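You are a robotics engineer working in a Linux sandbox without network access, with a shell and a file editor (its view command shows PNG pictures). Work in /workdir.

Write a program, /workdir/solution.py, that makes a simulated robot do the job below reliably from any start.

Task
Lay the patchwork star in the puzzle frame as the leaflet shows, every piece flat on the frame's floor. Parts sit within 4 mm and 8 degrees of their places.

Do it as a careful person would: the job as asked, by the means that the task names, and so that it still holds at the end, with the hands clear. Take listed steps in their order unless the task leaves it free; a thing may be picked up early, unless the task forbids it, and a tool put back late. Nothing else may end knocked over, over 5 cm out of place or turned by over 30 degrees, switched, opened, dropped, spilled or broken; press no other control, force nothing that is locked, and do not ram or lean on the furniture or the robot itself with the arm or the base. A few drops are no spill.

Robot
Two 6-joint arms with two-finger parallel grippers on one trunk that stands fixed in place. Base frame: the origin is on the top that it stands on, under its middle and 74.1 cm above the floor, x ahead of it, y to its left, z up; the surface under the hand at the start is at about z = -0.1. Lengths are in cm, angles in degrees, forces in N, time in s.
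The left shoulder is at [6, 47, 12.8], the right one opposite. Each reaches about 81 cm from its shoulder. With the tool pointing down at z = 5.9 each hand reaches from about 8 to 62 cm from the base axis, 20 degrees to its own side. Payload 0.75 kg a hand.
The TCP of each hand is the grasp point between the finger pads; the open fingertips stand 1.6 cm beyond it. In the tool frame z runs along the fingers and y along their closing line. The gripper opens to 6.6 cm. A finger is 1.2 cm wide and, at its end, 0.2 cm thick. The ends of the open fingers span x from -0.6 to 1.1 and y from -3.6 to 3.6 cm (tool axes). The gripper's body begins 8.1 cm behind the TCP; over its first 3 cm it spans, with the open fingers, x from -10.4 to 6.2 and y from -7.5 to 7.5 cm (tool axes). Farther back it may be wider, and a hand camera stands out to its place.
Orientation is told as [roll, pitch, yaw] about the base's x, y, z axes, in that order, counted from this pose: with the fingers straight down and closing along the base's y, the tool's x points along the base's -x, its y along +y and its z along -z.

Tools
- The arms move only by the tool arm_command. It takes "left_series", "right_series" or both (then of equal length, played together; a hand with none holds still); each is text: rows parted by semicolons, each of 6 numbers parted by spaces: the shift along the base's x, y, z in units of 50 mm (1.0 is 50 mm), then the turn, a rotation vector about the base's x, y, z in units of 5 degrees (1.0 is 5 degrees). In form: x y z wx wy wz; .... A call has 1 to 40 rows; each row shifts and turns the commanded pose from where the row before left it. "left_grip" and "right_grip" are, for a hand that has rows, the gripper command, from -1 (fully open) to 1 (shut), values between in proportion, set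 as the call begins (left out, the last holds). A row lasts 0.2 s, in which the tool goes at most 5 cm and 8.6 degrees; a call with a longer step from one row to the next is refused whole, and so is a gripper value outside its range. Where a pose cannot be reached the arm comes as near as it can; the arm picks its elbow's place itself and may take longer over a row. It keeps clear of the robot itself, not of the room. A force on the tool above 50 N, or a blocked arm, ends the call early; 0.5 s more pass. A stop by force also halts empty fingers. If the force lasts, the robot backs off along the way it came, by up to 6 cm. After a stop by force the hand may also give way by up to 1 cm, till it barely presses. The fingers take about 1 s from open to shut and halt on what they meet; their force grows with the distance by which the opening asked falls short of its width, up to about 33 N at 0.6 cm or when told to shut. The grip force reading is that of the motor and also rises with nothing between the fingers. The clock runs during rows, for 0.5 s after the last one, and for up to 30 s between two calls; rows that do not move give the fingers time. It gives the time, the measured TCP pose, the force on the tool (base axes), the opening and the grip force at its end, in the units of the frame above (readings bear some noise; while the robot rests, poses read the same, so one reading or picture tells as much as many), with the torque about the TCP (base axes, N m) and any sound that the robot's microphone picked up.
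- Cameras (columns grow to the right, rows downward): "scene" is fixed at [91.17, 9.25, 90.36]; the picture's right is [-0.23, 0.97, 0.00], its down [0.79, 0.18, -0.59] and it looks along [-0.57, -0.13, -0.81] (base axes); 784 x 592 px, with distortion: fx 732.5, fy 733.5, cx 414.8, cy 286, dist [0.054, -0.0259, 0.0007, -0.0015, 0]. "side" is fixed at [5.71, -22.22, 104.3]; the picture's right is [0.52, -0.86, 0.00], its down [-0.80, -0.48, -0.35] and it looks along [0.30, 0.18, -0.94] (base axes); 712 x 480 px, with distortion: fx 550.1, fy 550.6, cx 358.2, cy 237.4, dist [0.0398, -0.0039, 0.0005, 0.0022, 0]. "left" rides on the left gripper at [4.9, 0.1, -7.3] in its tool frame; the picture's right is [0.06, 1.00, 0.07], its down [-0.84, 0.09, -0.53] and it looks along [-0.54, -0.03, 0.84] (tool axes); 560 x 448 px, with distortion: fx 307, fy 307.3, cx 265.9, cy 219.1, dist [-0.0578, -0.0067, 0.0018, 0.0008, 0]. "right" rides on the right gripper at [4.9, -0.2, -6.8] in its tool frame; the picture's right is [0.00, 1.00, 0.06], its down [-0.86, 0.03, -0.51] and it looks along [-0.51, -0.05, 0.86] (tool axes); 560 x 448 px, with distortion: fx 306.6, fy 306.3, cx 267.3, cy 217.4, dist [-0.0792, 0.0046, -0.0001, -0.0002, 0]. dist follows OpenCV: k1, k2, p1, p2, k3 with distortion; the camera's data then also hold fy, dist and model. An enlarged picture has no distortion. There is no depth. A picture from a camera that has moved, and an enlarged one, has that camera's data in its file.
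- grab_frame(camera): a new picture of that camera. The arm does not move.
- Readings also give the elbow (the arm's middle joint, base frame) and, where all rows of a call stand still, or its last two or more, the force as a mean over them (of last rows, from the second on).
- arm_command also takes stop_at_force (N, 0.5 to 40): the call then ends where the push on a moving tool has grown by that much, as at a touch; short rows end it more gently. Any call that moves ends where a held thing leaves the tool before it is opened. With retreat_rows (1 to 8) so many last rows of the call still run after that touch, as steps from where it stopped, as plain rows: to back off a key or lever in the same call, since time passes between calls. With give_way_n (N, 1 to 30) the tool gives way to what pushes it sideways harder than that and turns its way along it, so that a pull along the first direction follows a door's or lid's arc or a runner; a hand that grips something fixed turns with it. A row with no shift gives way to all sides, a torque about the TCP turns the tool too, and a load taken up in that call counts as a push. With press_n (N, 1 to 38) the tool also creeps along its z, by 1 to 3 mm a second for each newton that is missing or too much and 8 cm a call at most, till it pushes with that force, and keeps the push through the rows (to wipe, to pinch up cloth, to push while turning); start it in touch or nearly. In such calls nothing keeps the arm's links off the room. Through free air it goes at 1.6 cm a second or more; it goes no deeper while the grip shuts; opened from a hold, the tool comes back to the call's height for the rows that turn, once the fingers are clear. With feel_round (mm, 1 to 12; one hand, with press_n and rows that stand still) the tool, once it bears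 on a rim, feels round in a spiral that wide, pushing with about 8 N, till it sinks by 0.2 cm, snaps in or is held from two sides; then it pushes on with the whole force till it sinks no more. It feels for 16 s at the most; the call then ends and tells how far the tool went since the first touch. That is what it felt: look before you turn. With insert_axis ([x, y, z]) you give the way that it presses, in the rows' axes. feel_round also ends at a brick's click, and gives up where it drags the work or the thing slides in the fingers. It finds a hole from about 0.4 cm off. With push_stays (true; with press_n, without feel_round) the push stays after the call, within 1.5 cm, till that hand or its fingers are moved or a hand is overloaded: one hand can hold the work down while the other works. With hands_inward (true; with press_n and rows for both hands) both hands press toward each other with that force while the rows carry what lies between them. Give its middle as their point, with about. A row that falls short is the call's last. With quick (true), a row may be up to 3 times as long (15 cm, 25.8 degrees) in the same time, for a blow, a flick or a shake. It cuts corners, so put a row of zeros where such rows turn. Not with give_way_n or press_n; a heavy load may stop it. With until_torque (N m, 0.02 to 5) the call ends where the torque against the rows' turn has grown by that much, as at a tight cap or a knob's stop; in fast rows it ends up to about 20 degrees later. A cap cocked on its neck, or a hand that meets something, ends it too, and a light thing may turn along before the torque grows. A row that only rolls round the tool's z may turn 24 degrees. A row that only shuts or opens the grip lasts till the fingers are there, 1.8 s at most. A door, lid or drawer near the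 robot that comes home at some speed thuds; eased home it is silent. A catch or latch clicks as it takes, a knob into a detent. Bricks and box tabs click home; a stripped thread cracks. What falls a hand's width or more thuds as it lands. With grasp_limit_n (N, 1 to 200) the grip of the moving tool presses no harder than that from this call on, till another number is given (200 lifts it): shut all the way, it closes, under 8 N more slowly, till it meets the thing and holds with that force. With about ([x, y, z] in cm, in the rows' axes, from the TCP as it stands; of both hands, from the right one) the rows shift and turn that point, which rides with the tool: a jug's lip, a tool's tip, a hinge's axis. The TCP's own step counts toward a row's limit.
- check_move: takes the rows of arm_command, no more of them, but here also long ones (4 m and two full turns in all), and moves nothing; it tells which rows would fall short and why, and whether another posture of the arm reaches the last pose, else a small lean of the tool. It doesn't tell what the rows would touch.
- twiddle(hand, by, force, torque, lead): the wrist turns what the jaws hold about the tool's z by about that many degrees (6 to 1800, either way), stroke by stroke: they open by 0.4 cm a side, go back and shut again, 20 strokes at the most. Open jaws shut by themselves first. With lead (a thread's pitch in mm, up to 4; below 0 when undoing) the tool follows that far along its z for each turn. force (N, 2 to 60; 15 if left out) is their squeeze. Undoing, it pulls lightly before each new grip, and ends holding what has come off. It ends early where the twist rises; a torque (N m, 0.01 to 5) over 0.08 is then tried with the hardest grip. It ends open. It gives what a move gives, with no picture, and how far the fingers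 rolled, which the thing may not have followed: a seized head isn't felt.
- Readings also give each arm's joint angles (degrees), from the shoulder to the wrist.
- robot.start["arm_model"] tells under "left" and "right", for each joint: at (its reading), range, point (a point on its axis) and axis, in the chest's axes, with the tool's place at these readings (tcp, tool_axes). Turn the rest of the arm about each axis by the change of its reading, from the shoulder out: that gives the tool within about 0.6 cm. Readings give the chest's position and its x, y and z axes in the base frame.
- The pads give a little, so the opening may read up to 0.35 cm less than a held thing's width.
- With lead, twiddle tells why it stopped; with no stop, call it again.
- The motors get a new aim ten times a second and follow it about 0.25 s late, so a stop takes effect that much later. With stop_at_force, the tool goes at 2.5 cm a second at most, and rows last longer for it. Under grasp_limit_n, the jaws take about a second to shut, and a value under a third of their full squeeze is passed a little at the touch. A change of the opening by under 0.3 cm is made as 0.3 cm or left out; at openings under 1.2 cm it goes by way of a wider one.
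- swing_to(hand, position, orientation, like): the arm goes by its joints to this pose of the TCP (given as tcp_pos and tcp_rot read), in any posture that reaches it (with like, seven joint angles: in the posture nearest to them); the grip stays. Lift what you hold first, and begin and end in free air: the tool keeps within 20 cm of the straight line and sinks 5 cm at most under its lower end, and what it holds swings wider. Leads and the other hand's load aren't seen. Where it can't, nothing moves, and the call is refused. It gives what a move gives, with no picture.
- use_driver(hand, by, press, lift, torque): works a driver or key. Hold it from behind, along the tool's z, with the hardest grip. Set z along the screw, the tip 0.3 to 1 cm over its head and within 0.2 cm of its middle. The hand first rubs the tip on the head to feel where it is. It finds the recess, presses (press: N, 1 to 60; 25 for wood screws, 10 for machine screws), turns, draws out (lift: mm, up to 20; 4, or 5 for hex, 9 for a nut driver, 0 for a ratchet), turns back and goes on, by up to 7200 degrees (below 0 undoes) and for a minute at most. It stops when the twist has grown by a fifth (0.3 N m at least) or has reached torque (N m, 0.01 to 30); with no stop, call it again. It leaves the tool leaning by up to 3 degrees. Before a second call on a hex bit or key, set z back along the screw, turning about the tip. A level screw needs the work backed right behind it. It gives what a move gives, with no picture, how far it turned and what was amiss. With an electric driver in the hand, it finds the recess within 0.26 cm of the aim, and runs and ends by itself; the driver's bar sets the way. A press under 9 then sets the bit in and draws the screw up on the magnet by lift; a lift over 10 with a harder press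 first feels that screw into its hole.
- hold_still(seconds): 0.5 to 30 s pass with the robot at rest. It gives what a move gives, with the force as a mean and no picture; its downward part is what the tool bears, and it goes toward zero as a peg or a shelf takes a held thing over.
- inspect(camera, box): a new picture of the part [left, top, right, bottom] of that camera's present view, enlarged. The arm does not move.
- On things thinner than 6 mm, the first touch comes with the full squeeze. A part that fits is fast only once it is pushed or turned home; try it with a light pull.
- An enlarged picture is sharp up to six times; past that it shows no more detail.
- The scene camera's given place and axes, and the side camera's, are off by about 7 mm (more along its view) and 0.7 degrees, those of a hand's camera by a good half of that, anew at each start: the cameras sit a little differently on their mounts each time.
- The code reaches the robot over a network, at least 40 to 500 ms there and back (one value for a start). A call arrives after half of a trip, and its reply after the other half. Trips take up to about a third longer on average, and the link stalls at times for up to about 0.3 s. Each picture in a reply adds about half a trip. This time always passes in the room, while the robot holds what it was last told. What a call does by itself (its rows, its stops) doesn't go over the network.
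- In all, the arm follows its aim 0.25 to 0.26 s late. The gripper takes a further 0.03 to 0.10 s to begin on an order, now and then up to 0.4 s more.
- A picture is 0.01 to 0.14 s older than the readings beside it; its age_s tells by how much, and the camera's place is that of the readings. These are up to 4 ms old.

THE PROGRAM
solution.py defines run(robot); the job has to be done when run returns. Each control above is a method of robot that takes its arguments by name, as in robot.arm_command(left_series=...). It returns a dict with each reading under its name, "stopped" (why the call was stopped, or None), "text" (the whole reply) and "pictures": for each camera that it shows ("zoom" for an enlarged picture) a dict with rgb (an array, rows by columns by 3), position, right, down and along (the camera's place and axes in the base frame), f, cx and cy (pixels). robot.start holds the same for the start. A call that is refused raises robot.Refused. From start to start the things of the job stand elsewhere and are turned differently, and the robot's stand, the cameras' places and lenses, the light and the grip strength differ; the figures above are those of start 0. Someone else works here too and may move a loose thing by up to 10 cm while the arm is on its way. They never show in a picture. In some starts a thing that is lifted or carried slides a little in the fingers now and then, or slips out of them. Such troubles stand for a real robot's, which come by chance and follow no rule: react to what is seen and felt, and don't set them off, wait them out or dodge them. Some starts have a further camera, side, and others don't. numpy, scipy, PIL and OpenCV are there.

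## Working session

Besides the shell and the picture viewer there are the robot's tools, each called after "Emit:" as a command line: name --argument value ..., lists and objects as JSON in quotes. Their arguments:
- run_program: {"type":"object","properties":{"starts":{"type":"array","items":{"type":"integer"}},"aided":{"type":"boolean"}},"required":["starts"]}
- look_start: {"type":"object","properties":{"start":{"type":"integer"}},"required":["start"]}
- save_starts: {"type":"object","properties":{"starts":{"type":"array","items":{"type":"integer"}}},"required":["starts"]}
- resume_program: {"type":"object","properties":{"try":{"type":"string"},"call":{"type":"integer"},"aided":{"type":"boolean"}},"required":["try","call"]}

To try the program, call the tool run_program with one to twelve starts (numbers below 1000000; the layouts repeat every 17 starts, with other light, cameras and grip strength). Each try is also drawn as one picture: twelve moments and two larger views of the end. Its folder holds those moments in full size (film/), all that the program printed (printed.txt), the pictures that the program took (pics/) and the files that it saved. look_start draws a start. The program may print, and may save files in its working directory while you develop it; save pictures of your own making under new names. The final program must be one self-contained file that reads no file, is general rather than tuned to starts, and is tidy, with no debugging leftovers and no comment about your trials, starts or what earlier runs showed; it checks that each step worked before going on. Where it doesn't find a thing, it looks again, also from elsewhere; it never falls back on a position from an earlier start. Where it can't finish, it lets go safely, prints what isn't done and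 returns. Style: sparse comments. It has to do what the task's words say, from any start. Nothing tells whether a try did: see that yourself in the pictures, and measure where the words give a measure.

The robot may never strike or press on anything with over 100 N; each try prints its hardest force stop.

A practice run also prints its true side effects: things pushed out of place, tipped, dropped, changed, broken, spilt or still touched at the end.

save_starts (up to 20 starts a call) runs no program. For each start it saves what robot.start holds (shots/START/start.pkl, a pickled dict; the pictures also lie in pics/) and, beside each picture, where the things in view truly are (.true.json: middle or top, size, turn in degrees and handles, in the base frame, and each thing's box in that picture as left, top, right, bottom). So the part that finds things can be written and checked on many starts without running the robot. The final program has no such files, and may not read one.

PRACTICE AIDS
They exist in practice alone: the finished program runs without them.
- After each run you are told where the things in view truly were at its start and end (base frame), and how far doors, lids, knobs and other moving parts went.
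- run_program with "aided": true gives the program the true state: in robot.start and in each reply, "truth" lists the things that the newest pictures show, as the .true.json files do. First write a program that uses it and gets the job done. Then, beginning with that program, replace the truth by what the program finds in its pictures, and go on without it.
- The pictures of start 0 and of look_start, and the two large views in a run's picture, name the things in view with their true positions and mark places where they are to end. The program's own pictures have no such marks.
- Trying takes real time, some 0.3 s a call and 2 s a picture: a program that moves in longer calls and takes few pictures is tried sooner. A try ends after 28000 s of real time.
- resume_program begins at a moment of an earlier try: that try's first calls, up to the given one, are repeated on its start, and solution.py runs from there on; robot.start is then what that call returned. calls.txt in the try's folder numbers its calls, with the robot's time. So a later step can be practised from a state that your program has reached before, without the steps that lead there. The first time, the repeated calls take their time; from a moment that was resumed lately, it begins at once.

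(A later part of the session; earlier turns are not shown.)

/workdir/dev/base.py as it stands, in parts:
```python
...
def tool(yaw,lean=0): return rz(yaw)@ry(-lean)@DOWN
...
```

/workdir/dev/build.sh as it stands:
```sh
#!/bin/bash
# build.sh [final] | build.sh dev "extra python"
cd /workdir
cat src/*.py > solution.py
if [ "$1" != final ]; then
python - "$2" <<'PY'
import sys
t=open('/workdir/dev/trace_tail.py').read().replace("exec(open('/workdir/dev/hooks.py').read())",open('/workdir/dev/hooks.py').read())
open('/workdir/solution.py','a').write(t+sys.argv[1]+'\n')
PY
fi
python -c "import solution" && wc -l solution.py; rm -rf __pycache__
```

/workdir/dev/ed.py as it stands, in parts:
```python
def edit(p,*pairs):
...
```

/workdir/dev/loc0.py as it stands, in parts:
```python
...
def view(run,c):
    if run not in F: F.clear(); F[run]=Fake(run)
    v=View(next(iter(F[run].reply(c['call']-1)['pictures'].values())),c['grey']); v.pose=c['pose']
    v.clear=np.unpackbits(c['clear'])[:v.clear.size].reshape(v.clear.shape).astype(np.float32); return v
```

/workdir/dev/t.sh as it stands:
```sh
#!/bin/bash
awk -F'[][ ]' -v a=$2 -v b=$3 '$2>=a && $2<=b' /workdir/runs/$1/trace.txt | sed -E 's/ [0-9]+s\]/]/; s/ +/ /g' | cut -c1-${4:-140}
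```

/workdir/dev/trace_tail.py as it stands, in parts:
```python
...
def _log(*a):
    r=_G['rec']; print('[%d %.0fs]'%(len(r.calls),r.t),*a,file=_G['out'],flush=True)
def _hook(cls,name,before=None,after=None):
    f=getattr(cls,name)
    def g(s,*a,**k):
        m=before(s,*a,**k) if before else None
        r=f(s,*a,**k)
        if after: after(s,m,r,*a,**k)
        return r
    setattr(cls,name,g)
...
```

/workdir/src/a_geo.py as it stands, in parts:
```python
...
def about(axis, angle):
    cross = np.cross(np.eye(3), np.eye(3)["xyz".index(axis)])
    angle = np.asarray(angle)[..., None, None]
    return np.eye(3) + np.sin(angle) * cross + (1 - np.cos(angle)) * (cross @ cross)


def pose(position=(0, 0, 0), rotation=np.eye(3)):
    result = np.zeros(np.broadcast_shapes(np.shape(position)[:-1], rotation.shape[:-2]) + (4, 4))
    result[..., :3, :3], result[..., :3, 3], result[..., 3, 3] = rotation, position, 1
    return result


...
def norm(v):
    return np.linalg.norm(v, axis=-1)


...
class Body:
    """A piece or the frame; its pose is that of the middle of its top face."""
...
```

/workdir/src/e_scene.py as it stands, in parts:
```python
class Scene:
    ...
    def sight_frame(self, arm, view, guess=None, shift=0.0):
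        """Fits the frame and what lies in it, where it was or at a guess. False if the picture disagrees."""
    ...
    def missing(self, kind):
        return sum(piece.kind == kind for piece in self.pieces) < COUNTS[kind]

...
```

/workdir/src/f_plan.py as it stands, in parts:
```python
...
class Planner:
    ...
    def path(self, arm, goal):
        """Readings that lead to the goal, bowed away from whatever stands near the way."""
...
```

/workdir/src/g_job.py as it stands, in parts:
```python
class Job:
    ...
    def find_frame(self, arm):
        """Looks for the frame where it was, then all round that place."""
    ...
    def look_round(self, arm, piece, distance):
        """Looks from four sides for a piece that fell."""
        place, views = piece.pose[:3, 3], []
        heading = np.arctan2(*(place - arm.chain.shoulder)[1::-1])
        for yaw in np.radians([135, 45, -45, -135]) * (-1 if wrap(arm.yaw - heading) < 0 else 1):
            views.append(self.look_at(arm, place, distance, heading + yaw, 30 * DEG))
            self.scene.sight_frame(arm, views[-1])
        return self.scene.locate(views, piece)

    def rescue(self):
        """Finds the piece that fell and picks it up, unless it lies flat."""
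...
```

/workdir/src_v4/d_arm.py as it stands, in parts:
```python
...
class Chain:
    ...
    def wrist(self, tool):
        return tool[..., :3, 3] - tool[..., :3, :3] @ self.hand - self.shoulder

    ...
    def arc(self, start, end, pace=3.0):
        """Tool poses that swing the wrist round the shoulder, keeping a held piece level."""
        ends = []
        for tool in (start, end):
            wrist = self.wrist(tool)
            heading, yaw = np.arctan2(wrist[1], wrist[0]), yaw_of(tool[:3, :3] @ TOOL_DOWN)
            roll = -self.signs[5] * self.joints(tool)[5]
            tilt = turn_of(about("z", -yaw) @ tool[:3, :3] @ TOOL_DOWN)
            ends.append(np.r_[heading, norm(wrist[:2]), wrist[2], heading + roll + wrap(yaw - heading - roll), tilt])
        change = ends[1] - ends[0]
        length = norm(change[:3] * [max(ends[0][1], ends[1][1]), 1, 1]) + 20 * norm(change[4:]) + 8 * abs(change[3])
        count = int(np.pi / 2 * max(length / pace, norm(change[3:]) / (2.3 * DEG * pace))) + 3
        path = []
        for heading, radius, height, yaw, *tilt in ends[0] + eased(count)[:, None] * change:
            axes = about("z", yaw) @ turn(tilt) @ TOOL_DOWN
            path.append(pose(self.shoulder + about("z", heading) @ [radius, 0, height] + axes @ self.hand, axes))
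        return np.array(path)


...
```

```bash
cd /workdir && grep -h "FAULT drop" runs/020_start21/trace.txt runs/020_start23/trace.txt runs/020_start24/trace.txt | grep "tilt 1[78]" ; grep -h "FAULT drop" runs/020_start23/trace.txt; cat > dev/resume.py <<'E'

_run2=run
def run(robot):
    import glob
    t=robot.start['t']
    for f in glob.glob('/workdir/runs/020_start2[134]/rec.pkl'):
        st,calls=_pk.load(open(f,'rb'))
        if any(isinstance(c[2],dict) and norm(np.subtract(c[2].get('left_tcp_pos',0),robot.start['left_tcp_pos']))+norm(np.subtract(c[2].get('right_tcp_pos',0),robot.start['right_tcp_pos']))<0.3 and abs(c[2]['t']-t)<3 for c in calls): break
    kind,place={'21':('white',(38,-14,1)),'23':('green',PLACE23),'24':('red',PLACE24)}[f[-10:-8]]
    class R:
        Refused=robot.Refused
        def __getattr__(s,n): return getattr(robot,n)
    r=R(); up=';'.join(['0 0 0.3 0 0 0']*8)
    r.start={**st,**robot.arm_command(left_series=up,right_series=up,left_grip=-1,right_grip=-1)}
    r.start['pictures']={c:robot.grab_frame(camera=c)['pictures'][c] for c in ('left','right')}; r.start['truth']=robot.grab_frame(camera='scene')['truth']
    _hook(Job,'build',before=lambda s:setattr(s,'fallen',Body(kind,pose(place))))
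    def stop(s):
        _log('DONE',s.scene.missing(kind)); raise RuntimeError('rescued')
    _hook(Job,'approach',before=stop)
    _run2(r)
E
grep -h "LOCATE" runs/020_start23/trace.txt | tail -1; grep -h "LOCATE" runs/020_start24/trace.txt | tail -1; sed -n '463,466p' runs/020_start21/calls.txt | cut -c1-100
```

```text
[464 1004s] FAULT drop white  (38.33 -11.01 6.49 y-136 t0.5) vs truth [-0.33  1.93  6.02] 69.6 tilt 180
[691 1663s] FAULT drop red inframe (33.14 24.17 7.35 y56 t0.4) vs truth [ 2.35 -4.85  6.58] -86.0 tilt 180
[120 287s] FAULT drop green inframe (33.57 -18.11 6.32 y9 t0.4) vs truth [  4.97 -16.11   4.85] -1.1 tilt 0
[186 457s]   LOCATE green [ 36.33 -22.58   0.61] (35.99 -21.52 1.02 y166 t176.8) q 0.58 0.94 255 vs truth [  7.39 -19.52  -0.45] -23.8 tilt 0
[757 1862s]   LOCATE red [30.36 28.    2.77] (30.11 28.05 1.58 y-70 t176.7) q 0.51 0.97 116 vs truth [-0.67 -0.97  0.81] 147.7 tilt 180
463 1004.2 s arm_command
464 1004.4 s grab_frame
465 1006.5 s arm_command
466 1008.9 s arm_command
```

```bash
cd /workdir && sed -i 's/PLACE23/(36,-21.5,1)/; s/PLACE24/(30.5,28.5,1)/' dev/resume.py && dev/build.sh dev "$(cat dev/resume.py)" && ls runs/020_start21 | head
```

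```text
1898 solution.py
calls.txt
film
film.png
pics
printed.txt
rec.pkl
solution.py
trace.txt
```

Emit:
resume_program --try "020_start21" --call 463 --aided true

```text
start 21: the program ran to its end; ended at 1442 s after 156 calls; force stops 0; side effects: none; picture: runs/022_start21/film.png
truly, at the start (base frame, cm): puzzle frame middle [35.9, 0.0, 0.7], turned -86.0 degrees; large square middle [43.6, -23.1, 1.5], turned 81.0 degrees; red triangle middle [23.4, 34.7, 1.5], turned -57.0 degrees; red triangle middle [47.7, -34.6, 1.5], turned -76.0 degrees; red triangle middle [43.2, 19.3, 1.5], turned -131.0 degrees; red triangle middle [48.8, -37.2, 1.5], turned 110.0 degrees; blue triangle middle [28.5, 20.1, 1.5], turned 4.0 degrees; blue triangle middle [33.7, 39.2, 1.5], turned 11.0 degrees; blue triangle middle [34.0, 31.8, 1.5], turned 44.0 degrees; blue triangle middle [42.0, 31.3, 1.5], turned 41.0 degrees; large triangle middle [13.3, -21.1, 1.0], turned 144.0 degrees; large triangle middle [26.2, -40.3, 1.5], turned 144.0 degrees; large triangle middle [36.3, -25.9, 1.5], turned -43.0 degrees; large triangle middle [34.0, -40.2, 1.5], turned -170.0 degrees; small square middle [10.2, 12.9, 1.0], turned -70.0 degrees; small square middle [32.4, 22.8, 1.5], turned 59.0 degrees
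truly, at the end (base frame, cm): puzzle frame middle [35.7, 0.0, 0.7], turned -87.0 degrees; large square middle [43.6, -23.2, 1.5], turned 81.0 degrees; red triangle middle [23.4, 34.7, 1.5], turned -57.0 degrees; red triangle middle [47.8, -34.7, 1.5], turned -77.0 degrees; red triangle middle [43.2, 19.3, 1.5], turned -131.0 degrees; red triangle middle [48.8, -37.3, 1.5], turned 110.0 degrees; blue triangle middle [28.5, 20.1, 1.5], turned 4.0 degrees; blue triangle middle [33.7, 39.2, 1.5], turned 11.0 degrees; blue triangle middle [34.0, 31.8, 1.5], turned 44.0 degrees; blue triangle middle [42.0, 31.1, 1.5], turned 41.0 degrees; large triangle middle [13.3, -21.1, 1.0], turned 144.0 degrees; large triangle middle [26.2, -40.4, 1.5], turned 144.0 degrees; large triangle middle [36.3, -26.0, 1.5], turned -43.0 degrees; large triangle middle [33.6, 1.3, 2.3], turned 97.0 degrees; small square middle [28.7, 5.9, 2.3], turned -87.0 degrees; small square middle [42.8, -6.2, 2.3], turned -87.0 degrees
truth max [339.3   14.22   0.   179.  ]
CRASH RuntimeError('rescued')
```

```bash
cd /workdir && dev/t.sh 022_start21 60 160 150 | grep -v "frame [lr]\|settle True"
```

```text
[65] LOCATE white [ 39. -15.5 1.22] (38.54 -14.69 1.69 y65 t177.1) q 0.65 0.97 140 vs truth [-0.11 -1.76 1.22] -88.9 tilt 180
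[65] RESCUE right faces cost 25.0 lean 69 skew 20 -> False
[75] LOCATE white [ 38.54 -14.69 0.99] (38.56 -14.64 1.59 y-17 t179.6) q 0.79 0.99 149 vs truth [-0.1 -1.71 1.12] -170.7 tilt 180
[75] RESCUE right faces cost 25.0 lean 70 skew 20 -> False
[78] BLOCKED
[82] BLOCKED
[86] TOPPLED white
[86] TROUBLE a fallen white piece offers no grip
[86] RECOVER 1 None
[99] LOCATE white [ 38.04 -15.19 1.01] (37.91 -14.86 1.69 y95 t154.4) q 0.81 0.99 139 vs truth [-0.12 -1.79 1.63] -62.3 tilt 152
[99] RESCUE left faces cost 5.4 lean 49 skew 20 -> (36.43 0.21 2.90 y80 t55.0)
[110] LOCATE white [ 38.41 -16.36 1. ] (37.82 -14.97 1.50 y90 t150.4) q 0.54 0.94 135 vs truth [-0.22 -1.9 1.43] -67.1 tilt 152
[110] RESCUE left faces cost 4.4 lean 47 skew 20 -> (36.44 0.21 2.88 y80 t55.0)
[124] PICKED 0.87
[126] inhand all 1.00 [0. 0. 0. 0. 0. 0.] knob [15. 15.8 29.9] axis [ 0. 57.3]
[133] LAID white moved [ -7.1 -256.7 -17.3 -63.5 -21.7 -110.8] off [184.95 5.58 0.06 88.7 ] from aim 183.4 clear 170.5 open 14 known 16 vs truth [0.9 
[141] LOCATE white [35.97 1.68 0.92] (35.29 0.67 1.89 y96 t5.5) q 0.64 1.00 139 vs truth [0.55 0.25 0.02] -0.8 tilt 0
[149] LOCATE white [35.29 0.17 0.94] (35.29 0.75 2.10 y97 t0.3) q 0.72 1.02 146 vs truth [0.55 0.34 0.23] -0.1 tilt 0
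[149] DONE False
[152] TRUTH 15 [245.1 308.9 295.7 171.6 337.9 168.2 327.7 251.6 243.5 246.3 339.3 187.7 64. 3.5 1.7] max [339.3 14.22 0. 179. ]
[152] Traceback (most recent call last):
[152] real 397 cpu 34 pics 54
```

Emit:
resume_program --try "020_start23" --call 119 --aided true

```text
start 23: the program ran to its end; ended at 868 s after 214 calls; force stops 0; side effects: none; picture: runs/023_start23/film.png
truly, at the start (base frame, cm): puzzle frame middle [36.7, -7.5, 0.3], turned -79.0 degrees; large square middle [38.8, -32.4, 1.0], turned -146.0 degrees; red triangle middle [15.3, 20.1, 0.6], turned 82.0 degrees; red triangle middle [44.7, 16.3, 1.0], turned 94.0 degrees; red triangle middle [39.3, 33.1, 1.0], turned -170.0 degrees; red triangle middle [38.6, -47.7, 1.0], turned 98.0 degrees; blue triangle middle [29.1, 16.8, 1.0], turned 77.0 degrees; blue triangle middle [38.2, 26.4, 1.0], turned -81.0 degrees; blue triangle middle [45.1, 22.8, 1.0], turned 20.0 degrees; blue triangle middle [40.6, -42.7, 1.0], turned 173.0 degrees; large triangle middle [24.3, -29.9, 1.0], turned -32.0 degrees; large triangle middle [22.1, -42.2, 1.0], turned -65.0 degrees; large triangle middle [28.4, -30.1, 1.0], turned 164.0 degrees; large triangle middle [27.2, -40.0, 1.0], turned 96.0 degrees; small square middle [30.4, 23.2, 1.0], turned 177.0 degrees; small square middle [38.9, 16.5, 1.0], turned 52.0 degrees
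truly, at the end (base frame, cm): puzzle frame middle [31.8, -4.1, 0.3], turned -78.0 degrees; large square middle [38.8, -32.5, 1.0], turned -146.0 degrees; red triangle middle [15.3, 20.1, 0.6], turned 82.0 degrees; red triangle middle [44.7, 16.3, 1.0], turned 94.0 degrees; red triangle middle [39.3, 33.1, 1.0], turned -170.0 degrees; red triangle middle [38.6, -47.9, 1.0], turned 98.0 degrees; blue triangle middle [29.1, 16.8, 1.0], turned 77.0 degrees; blue triangle middle [38.2, 26.4, 1.0], turned -81.0 degrees; blue triangle middle [45.1, 22.8, 1.0], turned 20.0 degrees; blue triangle middle [40.6, -42.9, 1.0], turned 173.0 degrees; large triangle middle [24.3, -30.0, 1.0], turned -32.0 degrees; large triangle middle [22.1, -42.4, 1.0], turned -65.0 degrees; large triangle middle [28.4, -30.2, 1.0], turned 164.0 degrees; large triangle middle [27.2, -40.1, 1.0], turned 96.0 degrees; small square middle [16.9, -0.2, 3.3], turned 2.0 degrees; small square middle [38.9, 16.5, 1.0], turned 52.0 degrees
truth max [394.43  14.22   0.   177.  ]
CRASH RuntimeError('rescued')
```

Emit:
resume_program --try "020_start24" --call 690 --aided true

```text
start 24: the program ran to its end; ended at 2122 s after 148 calls; force stops 0; side effects: none; picture: runs/024_start24/film.png
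truly, at the start (base frame, cm): puzzle frame middle [25.9, 6.8, 0.5], turned 8.0 degrees; large square middle [43.8, -24.5, 1.2], turned 66.0 degrees; red triangle middle [39.8, 28.3, 1.2], turned 25.0 degrees; red triangle middle [39.4, 35.7, 1.2], turned 177.0 degrees; red triangle middle [33.0, 45.8, 1.2], turned 45.0 degrees; red triangle middle [36.4, -38.3, 1.2], turned 67.0 degrees; blue triangle middle [26.5, 44.3, 1.2], turned 100.0 degrees; blue triangle middle [25.1, 29.3, 1.2], turned -177.0 degrees; blue triangle middle [31.7, -34.7, 1.2], turned -176.0 degrees; blue triangle middle [32.6, 36.3, 1.2], turned 117.0 degrees; large triangle middle [27.2, -16.4, 1.2], turned -28.0 degrees; large triangle middle [20.1, -26.8, 1.2], turned 143.0 degrees; large triangle middle [32.1, -20.0, 1.2], turned 114.0 degrees; large triangle middle [26.2, -29.4, 1.2], turned 113.0 degrees; small square middle [27.2, 36.0, 1.2], turned -96.0 degrees; small square middle [32.9, 30.2, 1.2], turned 22.0 degrees
truly, at the end (base frame, cm): puzzle frame middle [25.8, 6.6, 0.5], turned 8.0 degrees; large square middle [43.8, -24.5, 1.2], turned 66.0 degrees; red triangle middle [32.1, 9.8, 2.1], turned -82.0 degrees; red triangle middle [29.0, 0.4, 2.1], turned -172.0 degrees; red triangle middle [26.0, 6.1, 2.1], turned 147.0 degrees; red triangle middle [36.4, -38.3, 1.2], turned 67.0 degrees; blue triangle middle [26.4, 44.2, 1.2], turned 100.0 degrees; blue triangle middle [24.9, 29.2, 1.2], turned -178.0 degrees; blue triangle middle [31.7, -34.7, 1.2], turned -176.0 degrees; blue triangle middle [32.4, 36.2, 1.2], turned 116.0 degrees; large triangle middle [27.1, -2.0, 2.1], turned -127.0 degrees; large triangle middle [17.2, 5.5, 2.1], turned 143.0 degrees; large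 triangle middle [24.7, 15.2, 2.1], turned 53.0 degrees; large triangle middle [34.5, 7.8, 2.1], turned -37.0 degrees; small square middle [18.5, 12.2, 2.1], turned -83.0 degrees; small square middle [31.5, 14.0, 2.1], turned 8.0 degrees
truth max [411.51   9.2    0.   121.  ]
CRASH RuntimeError('rescued')
```

```bash
cd /workdir && for r in 023_start23 024_start24; do echo $r; dev/t.sh $r 60 260 150 | grep -v "frame [lr]\|settle True"; done
```

```text
023_start23
[60] left seat [ 0.34 -0.16 -0.64] [0. 0.04 0.2 ] [ 0.19 0.18 0.18 1.85 1.78 -0.74]
[60] right seat [-0.02 0.3 -0.1 ] [0. 0.02 0.06] [ 1.31 0.15 -0.29 -4.91 -0.75 -1.72]
[60] cell 4.380155868865417 4.39651596847781 vs truth [ 0.06 0.12 -0.11] 0.2 tilt 0 first red pieces 16
[60] blue (29.97 16.29 0.24 y79 t0.0) vs truth [ 0.34 0.35 -0.33] 1.8 tilt 0
[60] red (15.91 19.30 -0.01 y85 t0.1) vs truth [-0. 0. -0.08] 3.0 tilt 0
[60] blue (37.24 27.32 0.21 y-81 t0.0) vs truth [-0.14 0.33 -0.36] 0.2 tilt 0
[60] green (39.12 16.95 0.19 y53 t0.1) vs truth [ 0.22 0.45 -0.38] 0.8 tilt 0
[60] green (28.53 -2.11 1.38 y11 t0.0) vs truth [-0.07 -0.11 -0.09] 1.1 tilt 0
[60] white (29.95 -29.34 0.41 y165 t0.2) vs truth [ 0.3 0.06 -0.16] 0.5 tilt 0
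[60] blue (44.67 22.21 0.17 y20 t0.0) vs truth [ 0. 0.33 -0.41] 0.4 tilt 0
[60] red (45.78 16.03 0.24 y95 t0.0) vs truth [ 0.32 0.39 -0.33] 0.5 tilt 0
[60] white (23.10 -30.27 0.26 y-32 t0.1) vs truth [ 0.21 -0.04 -0.31] 0.5 tilt 0
[60] green (47.69 34.28 0.28 y47 t0.1) vs truth [ 8.79 17.78 -0.29] -4.9 tilt 0
[60] red (39.82 34.00 0.24 y-170 t0.1) vs truth [-0.06 0.07 -0.33] 0.1 tilt 0
[60] white (28.37 -40.86 0.44 y96 t0.1) vs truth [ 0.06 0.04 -0.13] 0.2 tilt 0
[60] white (20.85 -41.74 0.34 y-65 t0.0) vs truth [ 0.1 -0.03 -0.23] 0.4 tilt 0
[60] yellow (38.90 -32.27 0.23 y34 t0.0) vs truth [ 0.1 0.13 -0.34] 0.3 tilt 0
[60] blue (41.59 -42.01 0.13 y174 t0.0) vs truth [ 0.19 0.06 -0.44] 1.0 tilt 0
[60] red (39.74 -48.45 0.16 y98 t0.0) vs truth [ 0.33 -0.14 -0.41] 0.3 tilt 0
[68] LOCATE green [ 36. -22. 0.52] (36.00 -21.68 0.69 y-73 t177.6) q 0.55 0.97 215 vs truth [ 7.4 -19.68 -0.78] 7.5 tilt 0
[68] RESCUE right faces cost 25.0 lean 69 skew 20 -> False
[78] LOCATE green [ 36.5 -22.18 0.55] (35.93 -21.46 0.97 y-77 t177.2) q 0.58 0.95 256 vs truth [ 7.33 -19.46 -0.5 ] 3.1 tilt 0
[78] RESCUE right faces cost 25.0 lean 69 skew 20 -> False
[82] BLOCKED
[85] BLOCKED
[91] TOPPLED green
[91] TROUBLE a fallen green piece offers no grip
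[91] RECOVER 1 None
[104] LOCATE green [ 36. -21.68 0.62] (36.38 -21.28 1.01 y97 t177.3) q 0.59 0.94 250 vs truth [ 7.78 -19.28 -0.46] -2.8 tilt 0
[104] RESCUE right faces cost 25.0 lean 69 skew 20 -> False
[112] LOCATE green [ 36.88 -21.78 0.65] (36.31 -21.32 1.10 y20 t177.6) q 0.58 0.95 256 vs truth [ 7.71 -19.32 -0.37] 10.0 tilt 0
[112] RESCUE right faces cost 25.0 lean 68 skew 20 -> False
[115] BLOCKED
[116] BLOCKED
[121] TOPPLED green
[121] TROUBLE a fallen green piece offers no grip
[121] RECOVER 2 None
[134] LOCATE green [ 35.38 -20.78 0.66] (35.71 -20.78 0.79 y-115 t140.4) q 0.53 0.95 214 vs truth [ 7.11 -18.78 -0.69] -35.0 tilt 0
[134] RESCUE right faces cost 4.1 lean 31 skew 20 -> (17.00 1.00 1.18 y60 t55.0)
[142] LOCATE green [ 35.21 -20.78 0.67] (35.73 -20.80 0.93 y70 t137.3) q 0.54 0.95 209 vs truth [ 7.13 -18.8 -0.54] -30.2 tilt 0
[142] RESCUE right faces cost 4.0 lean 28 skew 20 -> (17.00 1.00 1.19 y-120 t55.0)
[155] PICKED 0.85
[158] inhand all 1.00 [0. 0. 0. 0. 0. 0.] knob [ 0. 15.8 17.1] axis [ 0. 57.3]
[165] LAID green moved [114.3 -31.7 0.3 -41.8 56.2 117.9] off [2.86 0.02 0. 0.09] from aim 3.2 clear 3.0 open 16 known 16 vs truth [ 3.96 -1.02 -0.19]
[173] LOCATE green [18.03 -0.85 0.67] (16.98 0.42 0.34 y-97 t1.0) q 0.38 0.83 228 vs truth [-7.52 1.42 -1.35] 24.7 tilt 9
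[181] LOCATE green [22.98 -0.58 2.67] (24.42 -0.84 2.13 y148 t8.3) q 0.40 0.94 224 vs truth [-0.08 0.16 0.43] 0.1 tilt 9
[181] RESCUE right knob cost 0.1 lean 8 skew 0 -> (17.00 1.00 0.04 y0 t0.0)
[193] PICKED 1.11
[196] inhand all 0.98 [-0.1 0.1 0. -0. -0.2 -1.7] knob [-0. 0.1 0. ] axis [ 0.2 -0. ]
[207] LAID green moved [ -1.1 -12.1 1. -1.1 -0.2 3.7] off [118.9 12.59 0.54 8.32] from aim 117.1 clear 120.3 open 16 known 17 vs truth [-0.01 0.06 -0.
[207] DONE False
[210] TRUTH 15 [292.5 217.5 178.3 340.7 394.4 142.2 250.6 226.2 337.6 217.2 331.2 186. 301.6 71.8 129.4] max [394.43 14.22 0. 177. ]
[210] Traceback (most recent call last):
[210] real 480 cpu 42 pics 65
024_start24
[66] LOCATE red [30. 28. 1.24] (29.98 28.06 1.77 y55 t178.0) q 0.53 0.97 128 vs truth [-0.8 -0.96 1. ] -86.9 tilt 180
[66] RESCUE left faces cost 25.0 lean 68 skew 20 -> False
[74] LOCATE red [29.98 27.56 1.23] (30.01 27.98 1.84 y-159 t179.3) q 0.54 0.97 132 vs truth [-0.78 -1.04 1.07] 59.1 tilt 180
[74] RESCUE left faces cost 25.0 lean 69 skew 20 -> False
[77] BLOCKED
[79] BLOCKED
[82] TOPPLED red
[82] TROUBLE a fallen red piece offers no grip
[82] RECOVER 1 None
[95] LOCATE red [30.48 30.56 1.19] (29.91 30.31 1.07 y-163 t90.6) q 0.53 1.23 114 vs truth [-0.74 0.25 2.24] 46.5 tilt 90
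[95] RESCUE left faces cost 4.2 lean 2 skew 0 -> (26.02 6.57 2.21 y145 t41.5)
[103] LOCATE red [29.91 30.81 1.16] (30.07 30.21 1.02 y-165 t91.6) q 0.53 1.17 114 vs truth [-0.59 0.15 2.18] 44.6 tilt 90
[103] RESCUE left faces cost 4.2 lean 2 skew 0 -> (26.03 6.58 2.18 y145 t41.5)
[114] PICKED 0.84
[117] inhand all 1.00 [0. 0. 0. 0. 0. 0.] knob [ -0. -15.7 17. ] axis [ 0. -57.3]
[125] LAID red moved [ 37.1 -49.1 -2.9 -22.9 36.3 42.3] off [4.17 0. 0. 1.6 ] from aim 5.9 clear -3.7 open 14 known 16 vs truth [0.25 0.48 0.42] 1.9 t
[133] LOCATE red [26.64 7.58 1.21] (27.17 6.52 2.13 y148 t2.1) q 0.53 1.15 124 vs truth [0.2 0.21 0.52] 1.3 tilt 0
[141] LOCATE red [27.67 6.52 1.19] (27.17 6.41 2.03 y148 t2.2) q 0.52 1.16 128 vs truth [0.2 0.11 0.43] 1.0 tilt 0
[141] DONE False
[144] TRUTH 15 [359.3 2.3 1.6 56.1 411.5 309.1 173.5 354.9 237.9 1.1 1.1 1.1 1.5 0.8 1.8] max [411.51 9.2 0. 121. ]
[144] Traceback (most recent call last):
[144] real 383 cpu 34 pics 54
```

```bash
cd /workdir && dev/t.sh 023_start23 140 200 150 | cut -c1-150; cd dev; python - <<'E'
import pickle,numpy as np
s,c=pickle.load(open('/workdir/runs/023_start23/rec.pkl','rb'))
last=None
for i,x in enumerate(c):
    r=x[2]
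    if not isinstance(r,dict): continue
    f=[t for t in r.get('truth') or [] if t['name']=='puzzle frame']
    if f and (last is None or np.linalg.norm(np.subtract(f[0]['centre'],last))>0.15): last=f[0]['centre']; print(i+1,'FRAME',last,f[0]['yaw'],f[0]['tilt'])
    if 154<i<178 and x[0]=='arm_command': print(i+1,r['right_tcp_pos'],r['right_tcp_rot'],r['right_wrist_force'],r['right_elbow'],r['stopped'])
E
```

```text
[140] frame r True sup 1.00 n193 sides 8 all 1.00 n210 [-0.4 0.6 -0.5 -0. -0.1 -0.1] cell 4.386 (36.40 -6.97 1.31 y11 t0.0)
[142] frame r True sup 1.00 n173 sides 6 all 1.00 n173 [ 0.1 -0.4 0.3 -0. 0. 0. ] cell 4.386 (36.40 -6.97 1.31 y11 t0.0)
[142] LOCATE green [ 35.21 -20.78 0.67] (35.73 -20.80 0.93 y70 t137.3) q 0.54 0.95 209 vs truth [ 7.13 -18.8 -0.54] -30.2 tilt 0
[142] RESCUE right faces cost 4.0 lean 28 skew 20 -> (17.00 1.00 1.19 y-120 t55.0)
[147] settle True 3 [ 0.2 -0.5 -1. -0. -0.3 -0.5] [1.4, 1.3, -1.0]
[148] settle True 1 [ 0.6 -0.1 0.2 0.2 -0.1 -0.3] [1.7, 1.7, -0.5]
[151] settle True 3 [ 0.7 -1. -0.2 0.6 0.5 -0.6] [0.8, -0.1, 0.6]
[155] PICKED 0.85
[158] inhand all 1.00 [0. 0. 0. 0. 0. 0.] knob [ 0. 15.8 17.1] axis [ 0. 57.3]
[162] settle True 2 [ 0.3 -1.8 -3. 0.2 1.9 -0.7] [-0.4, -1.6, 5.3]
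[164] settle True 0 [-0. 0.1 6. 0.7 -0.4 0.2] [0.5, 0.3, -1.8]
[165] LAID green moved [114.3 -31.7 0.3 -41.8 56.2 117.9] off [2.86 0.02 0. 0.09] from aim 3.2 clear 3.0 open 16 known 16 vs truth [ 3.96 -1.02 -0.19]
[167] frame r False sup 0.02 n134 sides 0 all 0.04 n166
[169] frame r False sup 0.02 n116 sides 0 all 0.05 n125
[171] frame r False sup 0.03 n106 sides 0 all 0.04 n138
[173] frame r False sup 0.01 n100 sides 0 all 0.03 n132
[173] LOCATE green [18.03 -0.85 0.67] (16.98 0.42 0.34 y-97 t1.0) q 0.38 0.83 228 vs truth [-7.52 1.42 -1.35] 24.7 tilt 9
[175] frame r False sup 0.01 n70 sides 0 all 0.05 n94
[177] frame r False sup 0.02 n60 sides 0 all 0.03 n98
[179] frame r False sup 0.04 n89 sides 1 all 0.05 n104
[181] frame r False sup 0.03 n121 sides 0 all 0.04 n140
[181] LOCATE green [22.98 -0.58 2.67] (24.42 -0.84 2.13 y148 t8.3) q 0.40 0.94 224 vs truth [-0.08 0.16 0.43] 0.1 tilt 9
[181] RESCUE right knob cost 0.1 lean 8 skew 0 -> (17.00 1.00 0.04 y0 t0.0)
[186] settle True 2 [-0.7 0.6 -1.3 0.9 -0.5 -0.5] [2.7, 4.9, 0.1]
[189] settle True 3 [ 0.6 0.9 0.3 0.5 0.2 -0.3] [-0.3, 0.8, -0.8]
[190] settle True 1 [ 0.6 1.1 -0.3 -0. 0.1 0.1] [2.4, 3.5, -0.1]
[193] PICKED 1.11
[196] inhand all 0.98 [-0.1 0.1 0. -0. -0.2 -1.7] knob [-0. 0.1 0. ] axis [ 0.2 -0. ]
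1 FRAME [36.4, -7.2, 0.3] -79.0 0
154 FRAME [31.8, -4.2, 0.3] -78.0 0
156 [19.47, 0.15, 9.82] [39.5, 1.8, 56.4] [2.4, 3.6, -0.4] [16.0, -30.32, 36.4] None
157 [19.44, 0.05, 8.37] [39.4, 1.4, 56.0] [0.4, -0.3, 1.0] [16.09, -30.1, 36.19] None
159 [19.47, -0.0, 5.4] [39.3, 1.9, 54.9] [-0.4, 0.2, 1.6] [16.6, -29.3, 35.41] None
160 [19.35, 0.24, 4.33] [39.4, 2.6, 55.1] [-1.9, -2.7, 0.0] [16.9, -28.8, 34.79] None
161 [19.47, 0.46, 4.21] [38.6, 1.4, 55.4] [-0.3, -2.1, 2.9] [16.8, -28.7, 34.81] None
162 [19.43, 0.47, 4.21] [37.8, 1.2, 55.7] [-0.4, -1.6, 5.3] [16.62, -28.7, 34.9] None
163 [19.63, 0.44, 4.08] [37.0, 0.9, 55.7] [-0.3, -0.5, 0.0] [16.62, -28.7, 34.9] None
164 [19.57, 0.4, 6.8] [37.1, 1.7, 55.9] [0.5, 0.3, -1.8] [16.22, -29.38, 35.61] None
165 [19.57, 0.45, 6.92] [37.2, 1.5, 55.9] [0.9, 1.0, -1.5] [16.21, -29.41, 35.7] None
166 [16.2, 2.46, 21.99] [3.0, 17.7, -60.3] [-0.6, -4.4, -1.9] [10.21, -32.11, 39.19] None
168 [13.66, -6.32, 20.4] [6.9, 0.5, 57.9] [0.6, 3.2, 0.8] [8.59, -36.48, 41.39] None
170 [20.89, -5.73, 19.75] [3.4, -7.4, 118.5] [-0.6, -3.1, 0.2] [11.19, -34.91, 40.4] None
172 [22.42, 1.86, 21.23] [-1.7, -0.7, 179.6] [-1.6, -4.9, -2.0] [13.12, -26.29, 34.2] None
174 [19.15, 1.21, 11.38] [-4.5, -11.4, -152.6] [-0.4, 0.1, 1.0] [13.32, -26.49, 34.29] None
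176 [19.27, -2.95, 11.15] [10.1, -12.5, 115.5] [1.8, 5.3, 0.2] [12.72, -31.7, 38.5] None
178 [15.98, -0.92, 10.69] [10.1, 5.6, 28.9] [1.5, 2.4, -0.5] [10.91, -30.71, 38.2] None
```

View /workdir/runs/023_start23/film.png

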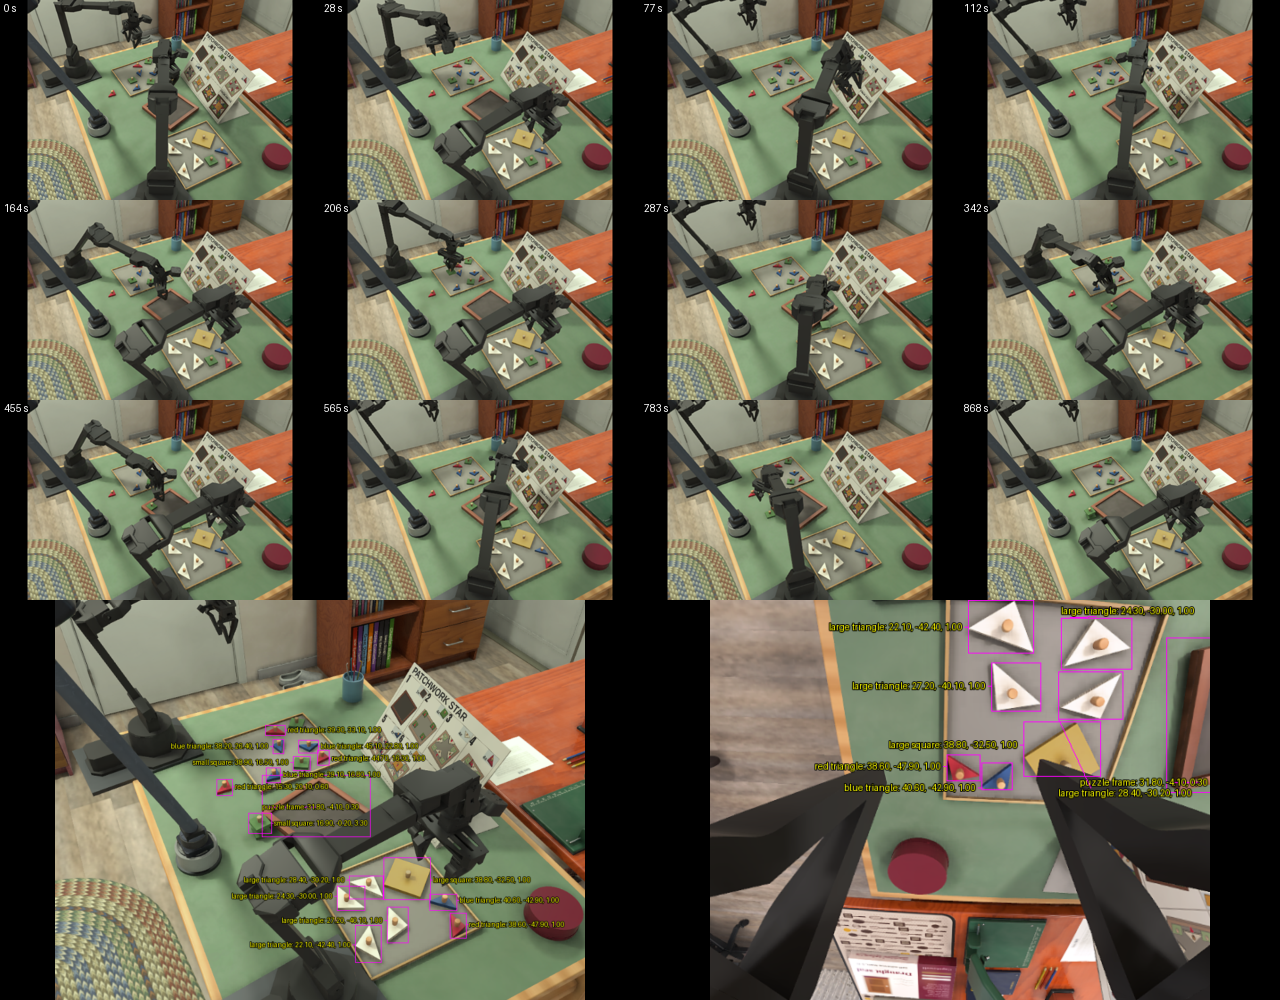

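```bash
cd /workdir/dev; python - <<'E'
import pickle,numpy as np
np.set_printoptions(precision=1,suppress=True,linewidth=200)
s,c=pickle.load(open('/workdir/runs/023_start23/rec.pkl','rb'))
for i in range(151,157):
    x=c[i]; r=x[2]; rows=np.array([[float(v) for v in q.split()] for q in x[1]['right_series'].split(';')])
    P=np.array(c[i-1][2]['right_tcp_pos'])+np.cumsum(rows[:,:3]*5,0)
    print(i+1,len(rows),r['right_tcp_pos'],r['right_tcp_rot'],r['right_wrist_force'])
    if len(rows)>15: print(P[::3].T)
E
```

```text
152 7 [36.72, -21.11, 3.92] [-30.7, -1.5, -106.6] [2.4, 0.1, 6.8]
153 11 [36.84, -21.2, 10.55] [-31.1, -2.1, -105.9] [-0.7, 0.0, -1.9]
154 40 [20.27, 0.41, 10.71] [43.0, 8.1, 58.0] [-1.6, -3.2, 0.2]
[[ 36.8  36.5  36.2  36.1  36.4  36.7  36.8  36.   33.9  30.7  27.   23.7  21.2  19.6]
 [-21.2 -21.5 -21.9 -22.  -21.3 -19.5 -16.2 -11.7  -7.   -3.1  -0.6   0.5   0.7   0.6]
 [ 10.5  10.1   9.5   8.8   8.    7.3   6.9   6.1   6.3   6.9   7.8   8.7   9.6  10.1]]
155 3 [19.69, 0.29, 11.05] [44.1, 8.1, 60.1] [-2.7, -2.9, -0.2]
156 6 [19.47, 0.15, 9.82] [39.5, 1.8, 56.4] [2.4, 3.6, -0.4]
157 4 [19.44, 0.05, 8.37] [39.4, 1.4, 56.0] [0.4, -0.3, 1.0]
```

```bash
cd /workdir/dev && cat > e_.py <<'E'
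from ed import edit
edit('src/d_arm.py',
('norm(wrist[:2]), wrist[2], heading','norm(wrist[:2]), tool[2, 3], heading'),
('''            path.append(pose(self.shoulder + about("z", heading) @ [radius, 0, height] + axes @ self.hand, axes))
''','''            x, y, _ = self.shoulder + about("z", heading)[:, 0] * radius + axes @ self.hand
            path.append(pose((x, y, height), axes))
'''))
edit('src/g_job.py',
('''            self.scene.sight_frame(arm, views[-1])
        return''','''            self.scene.sight_frame(arm, views[-1])
        if not any(view.tied_to_frame for view in views):
            self.find_frame(arm)
        return'''))
E
python e_.py && ./build.sh dev
```

```text
1882 solution.py
```

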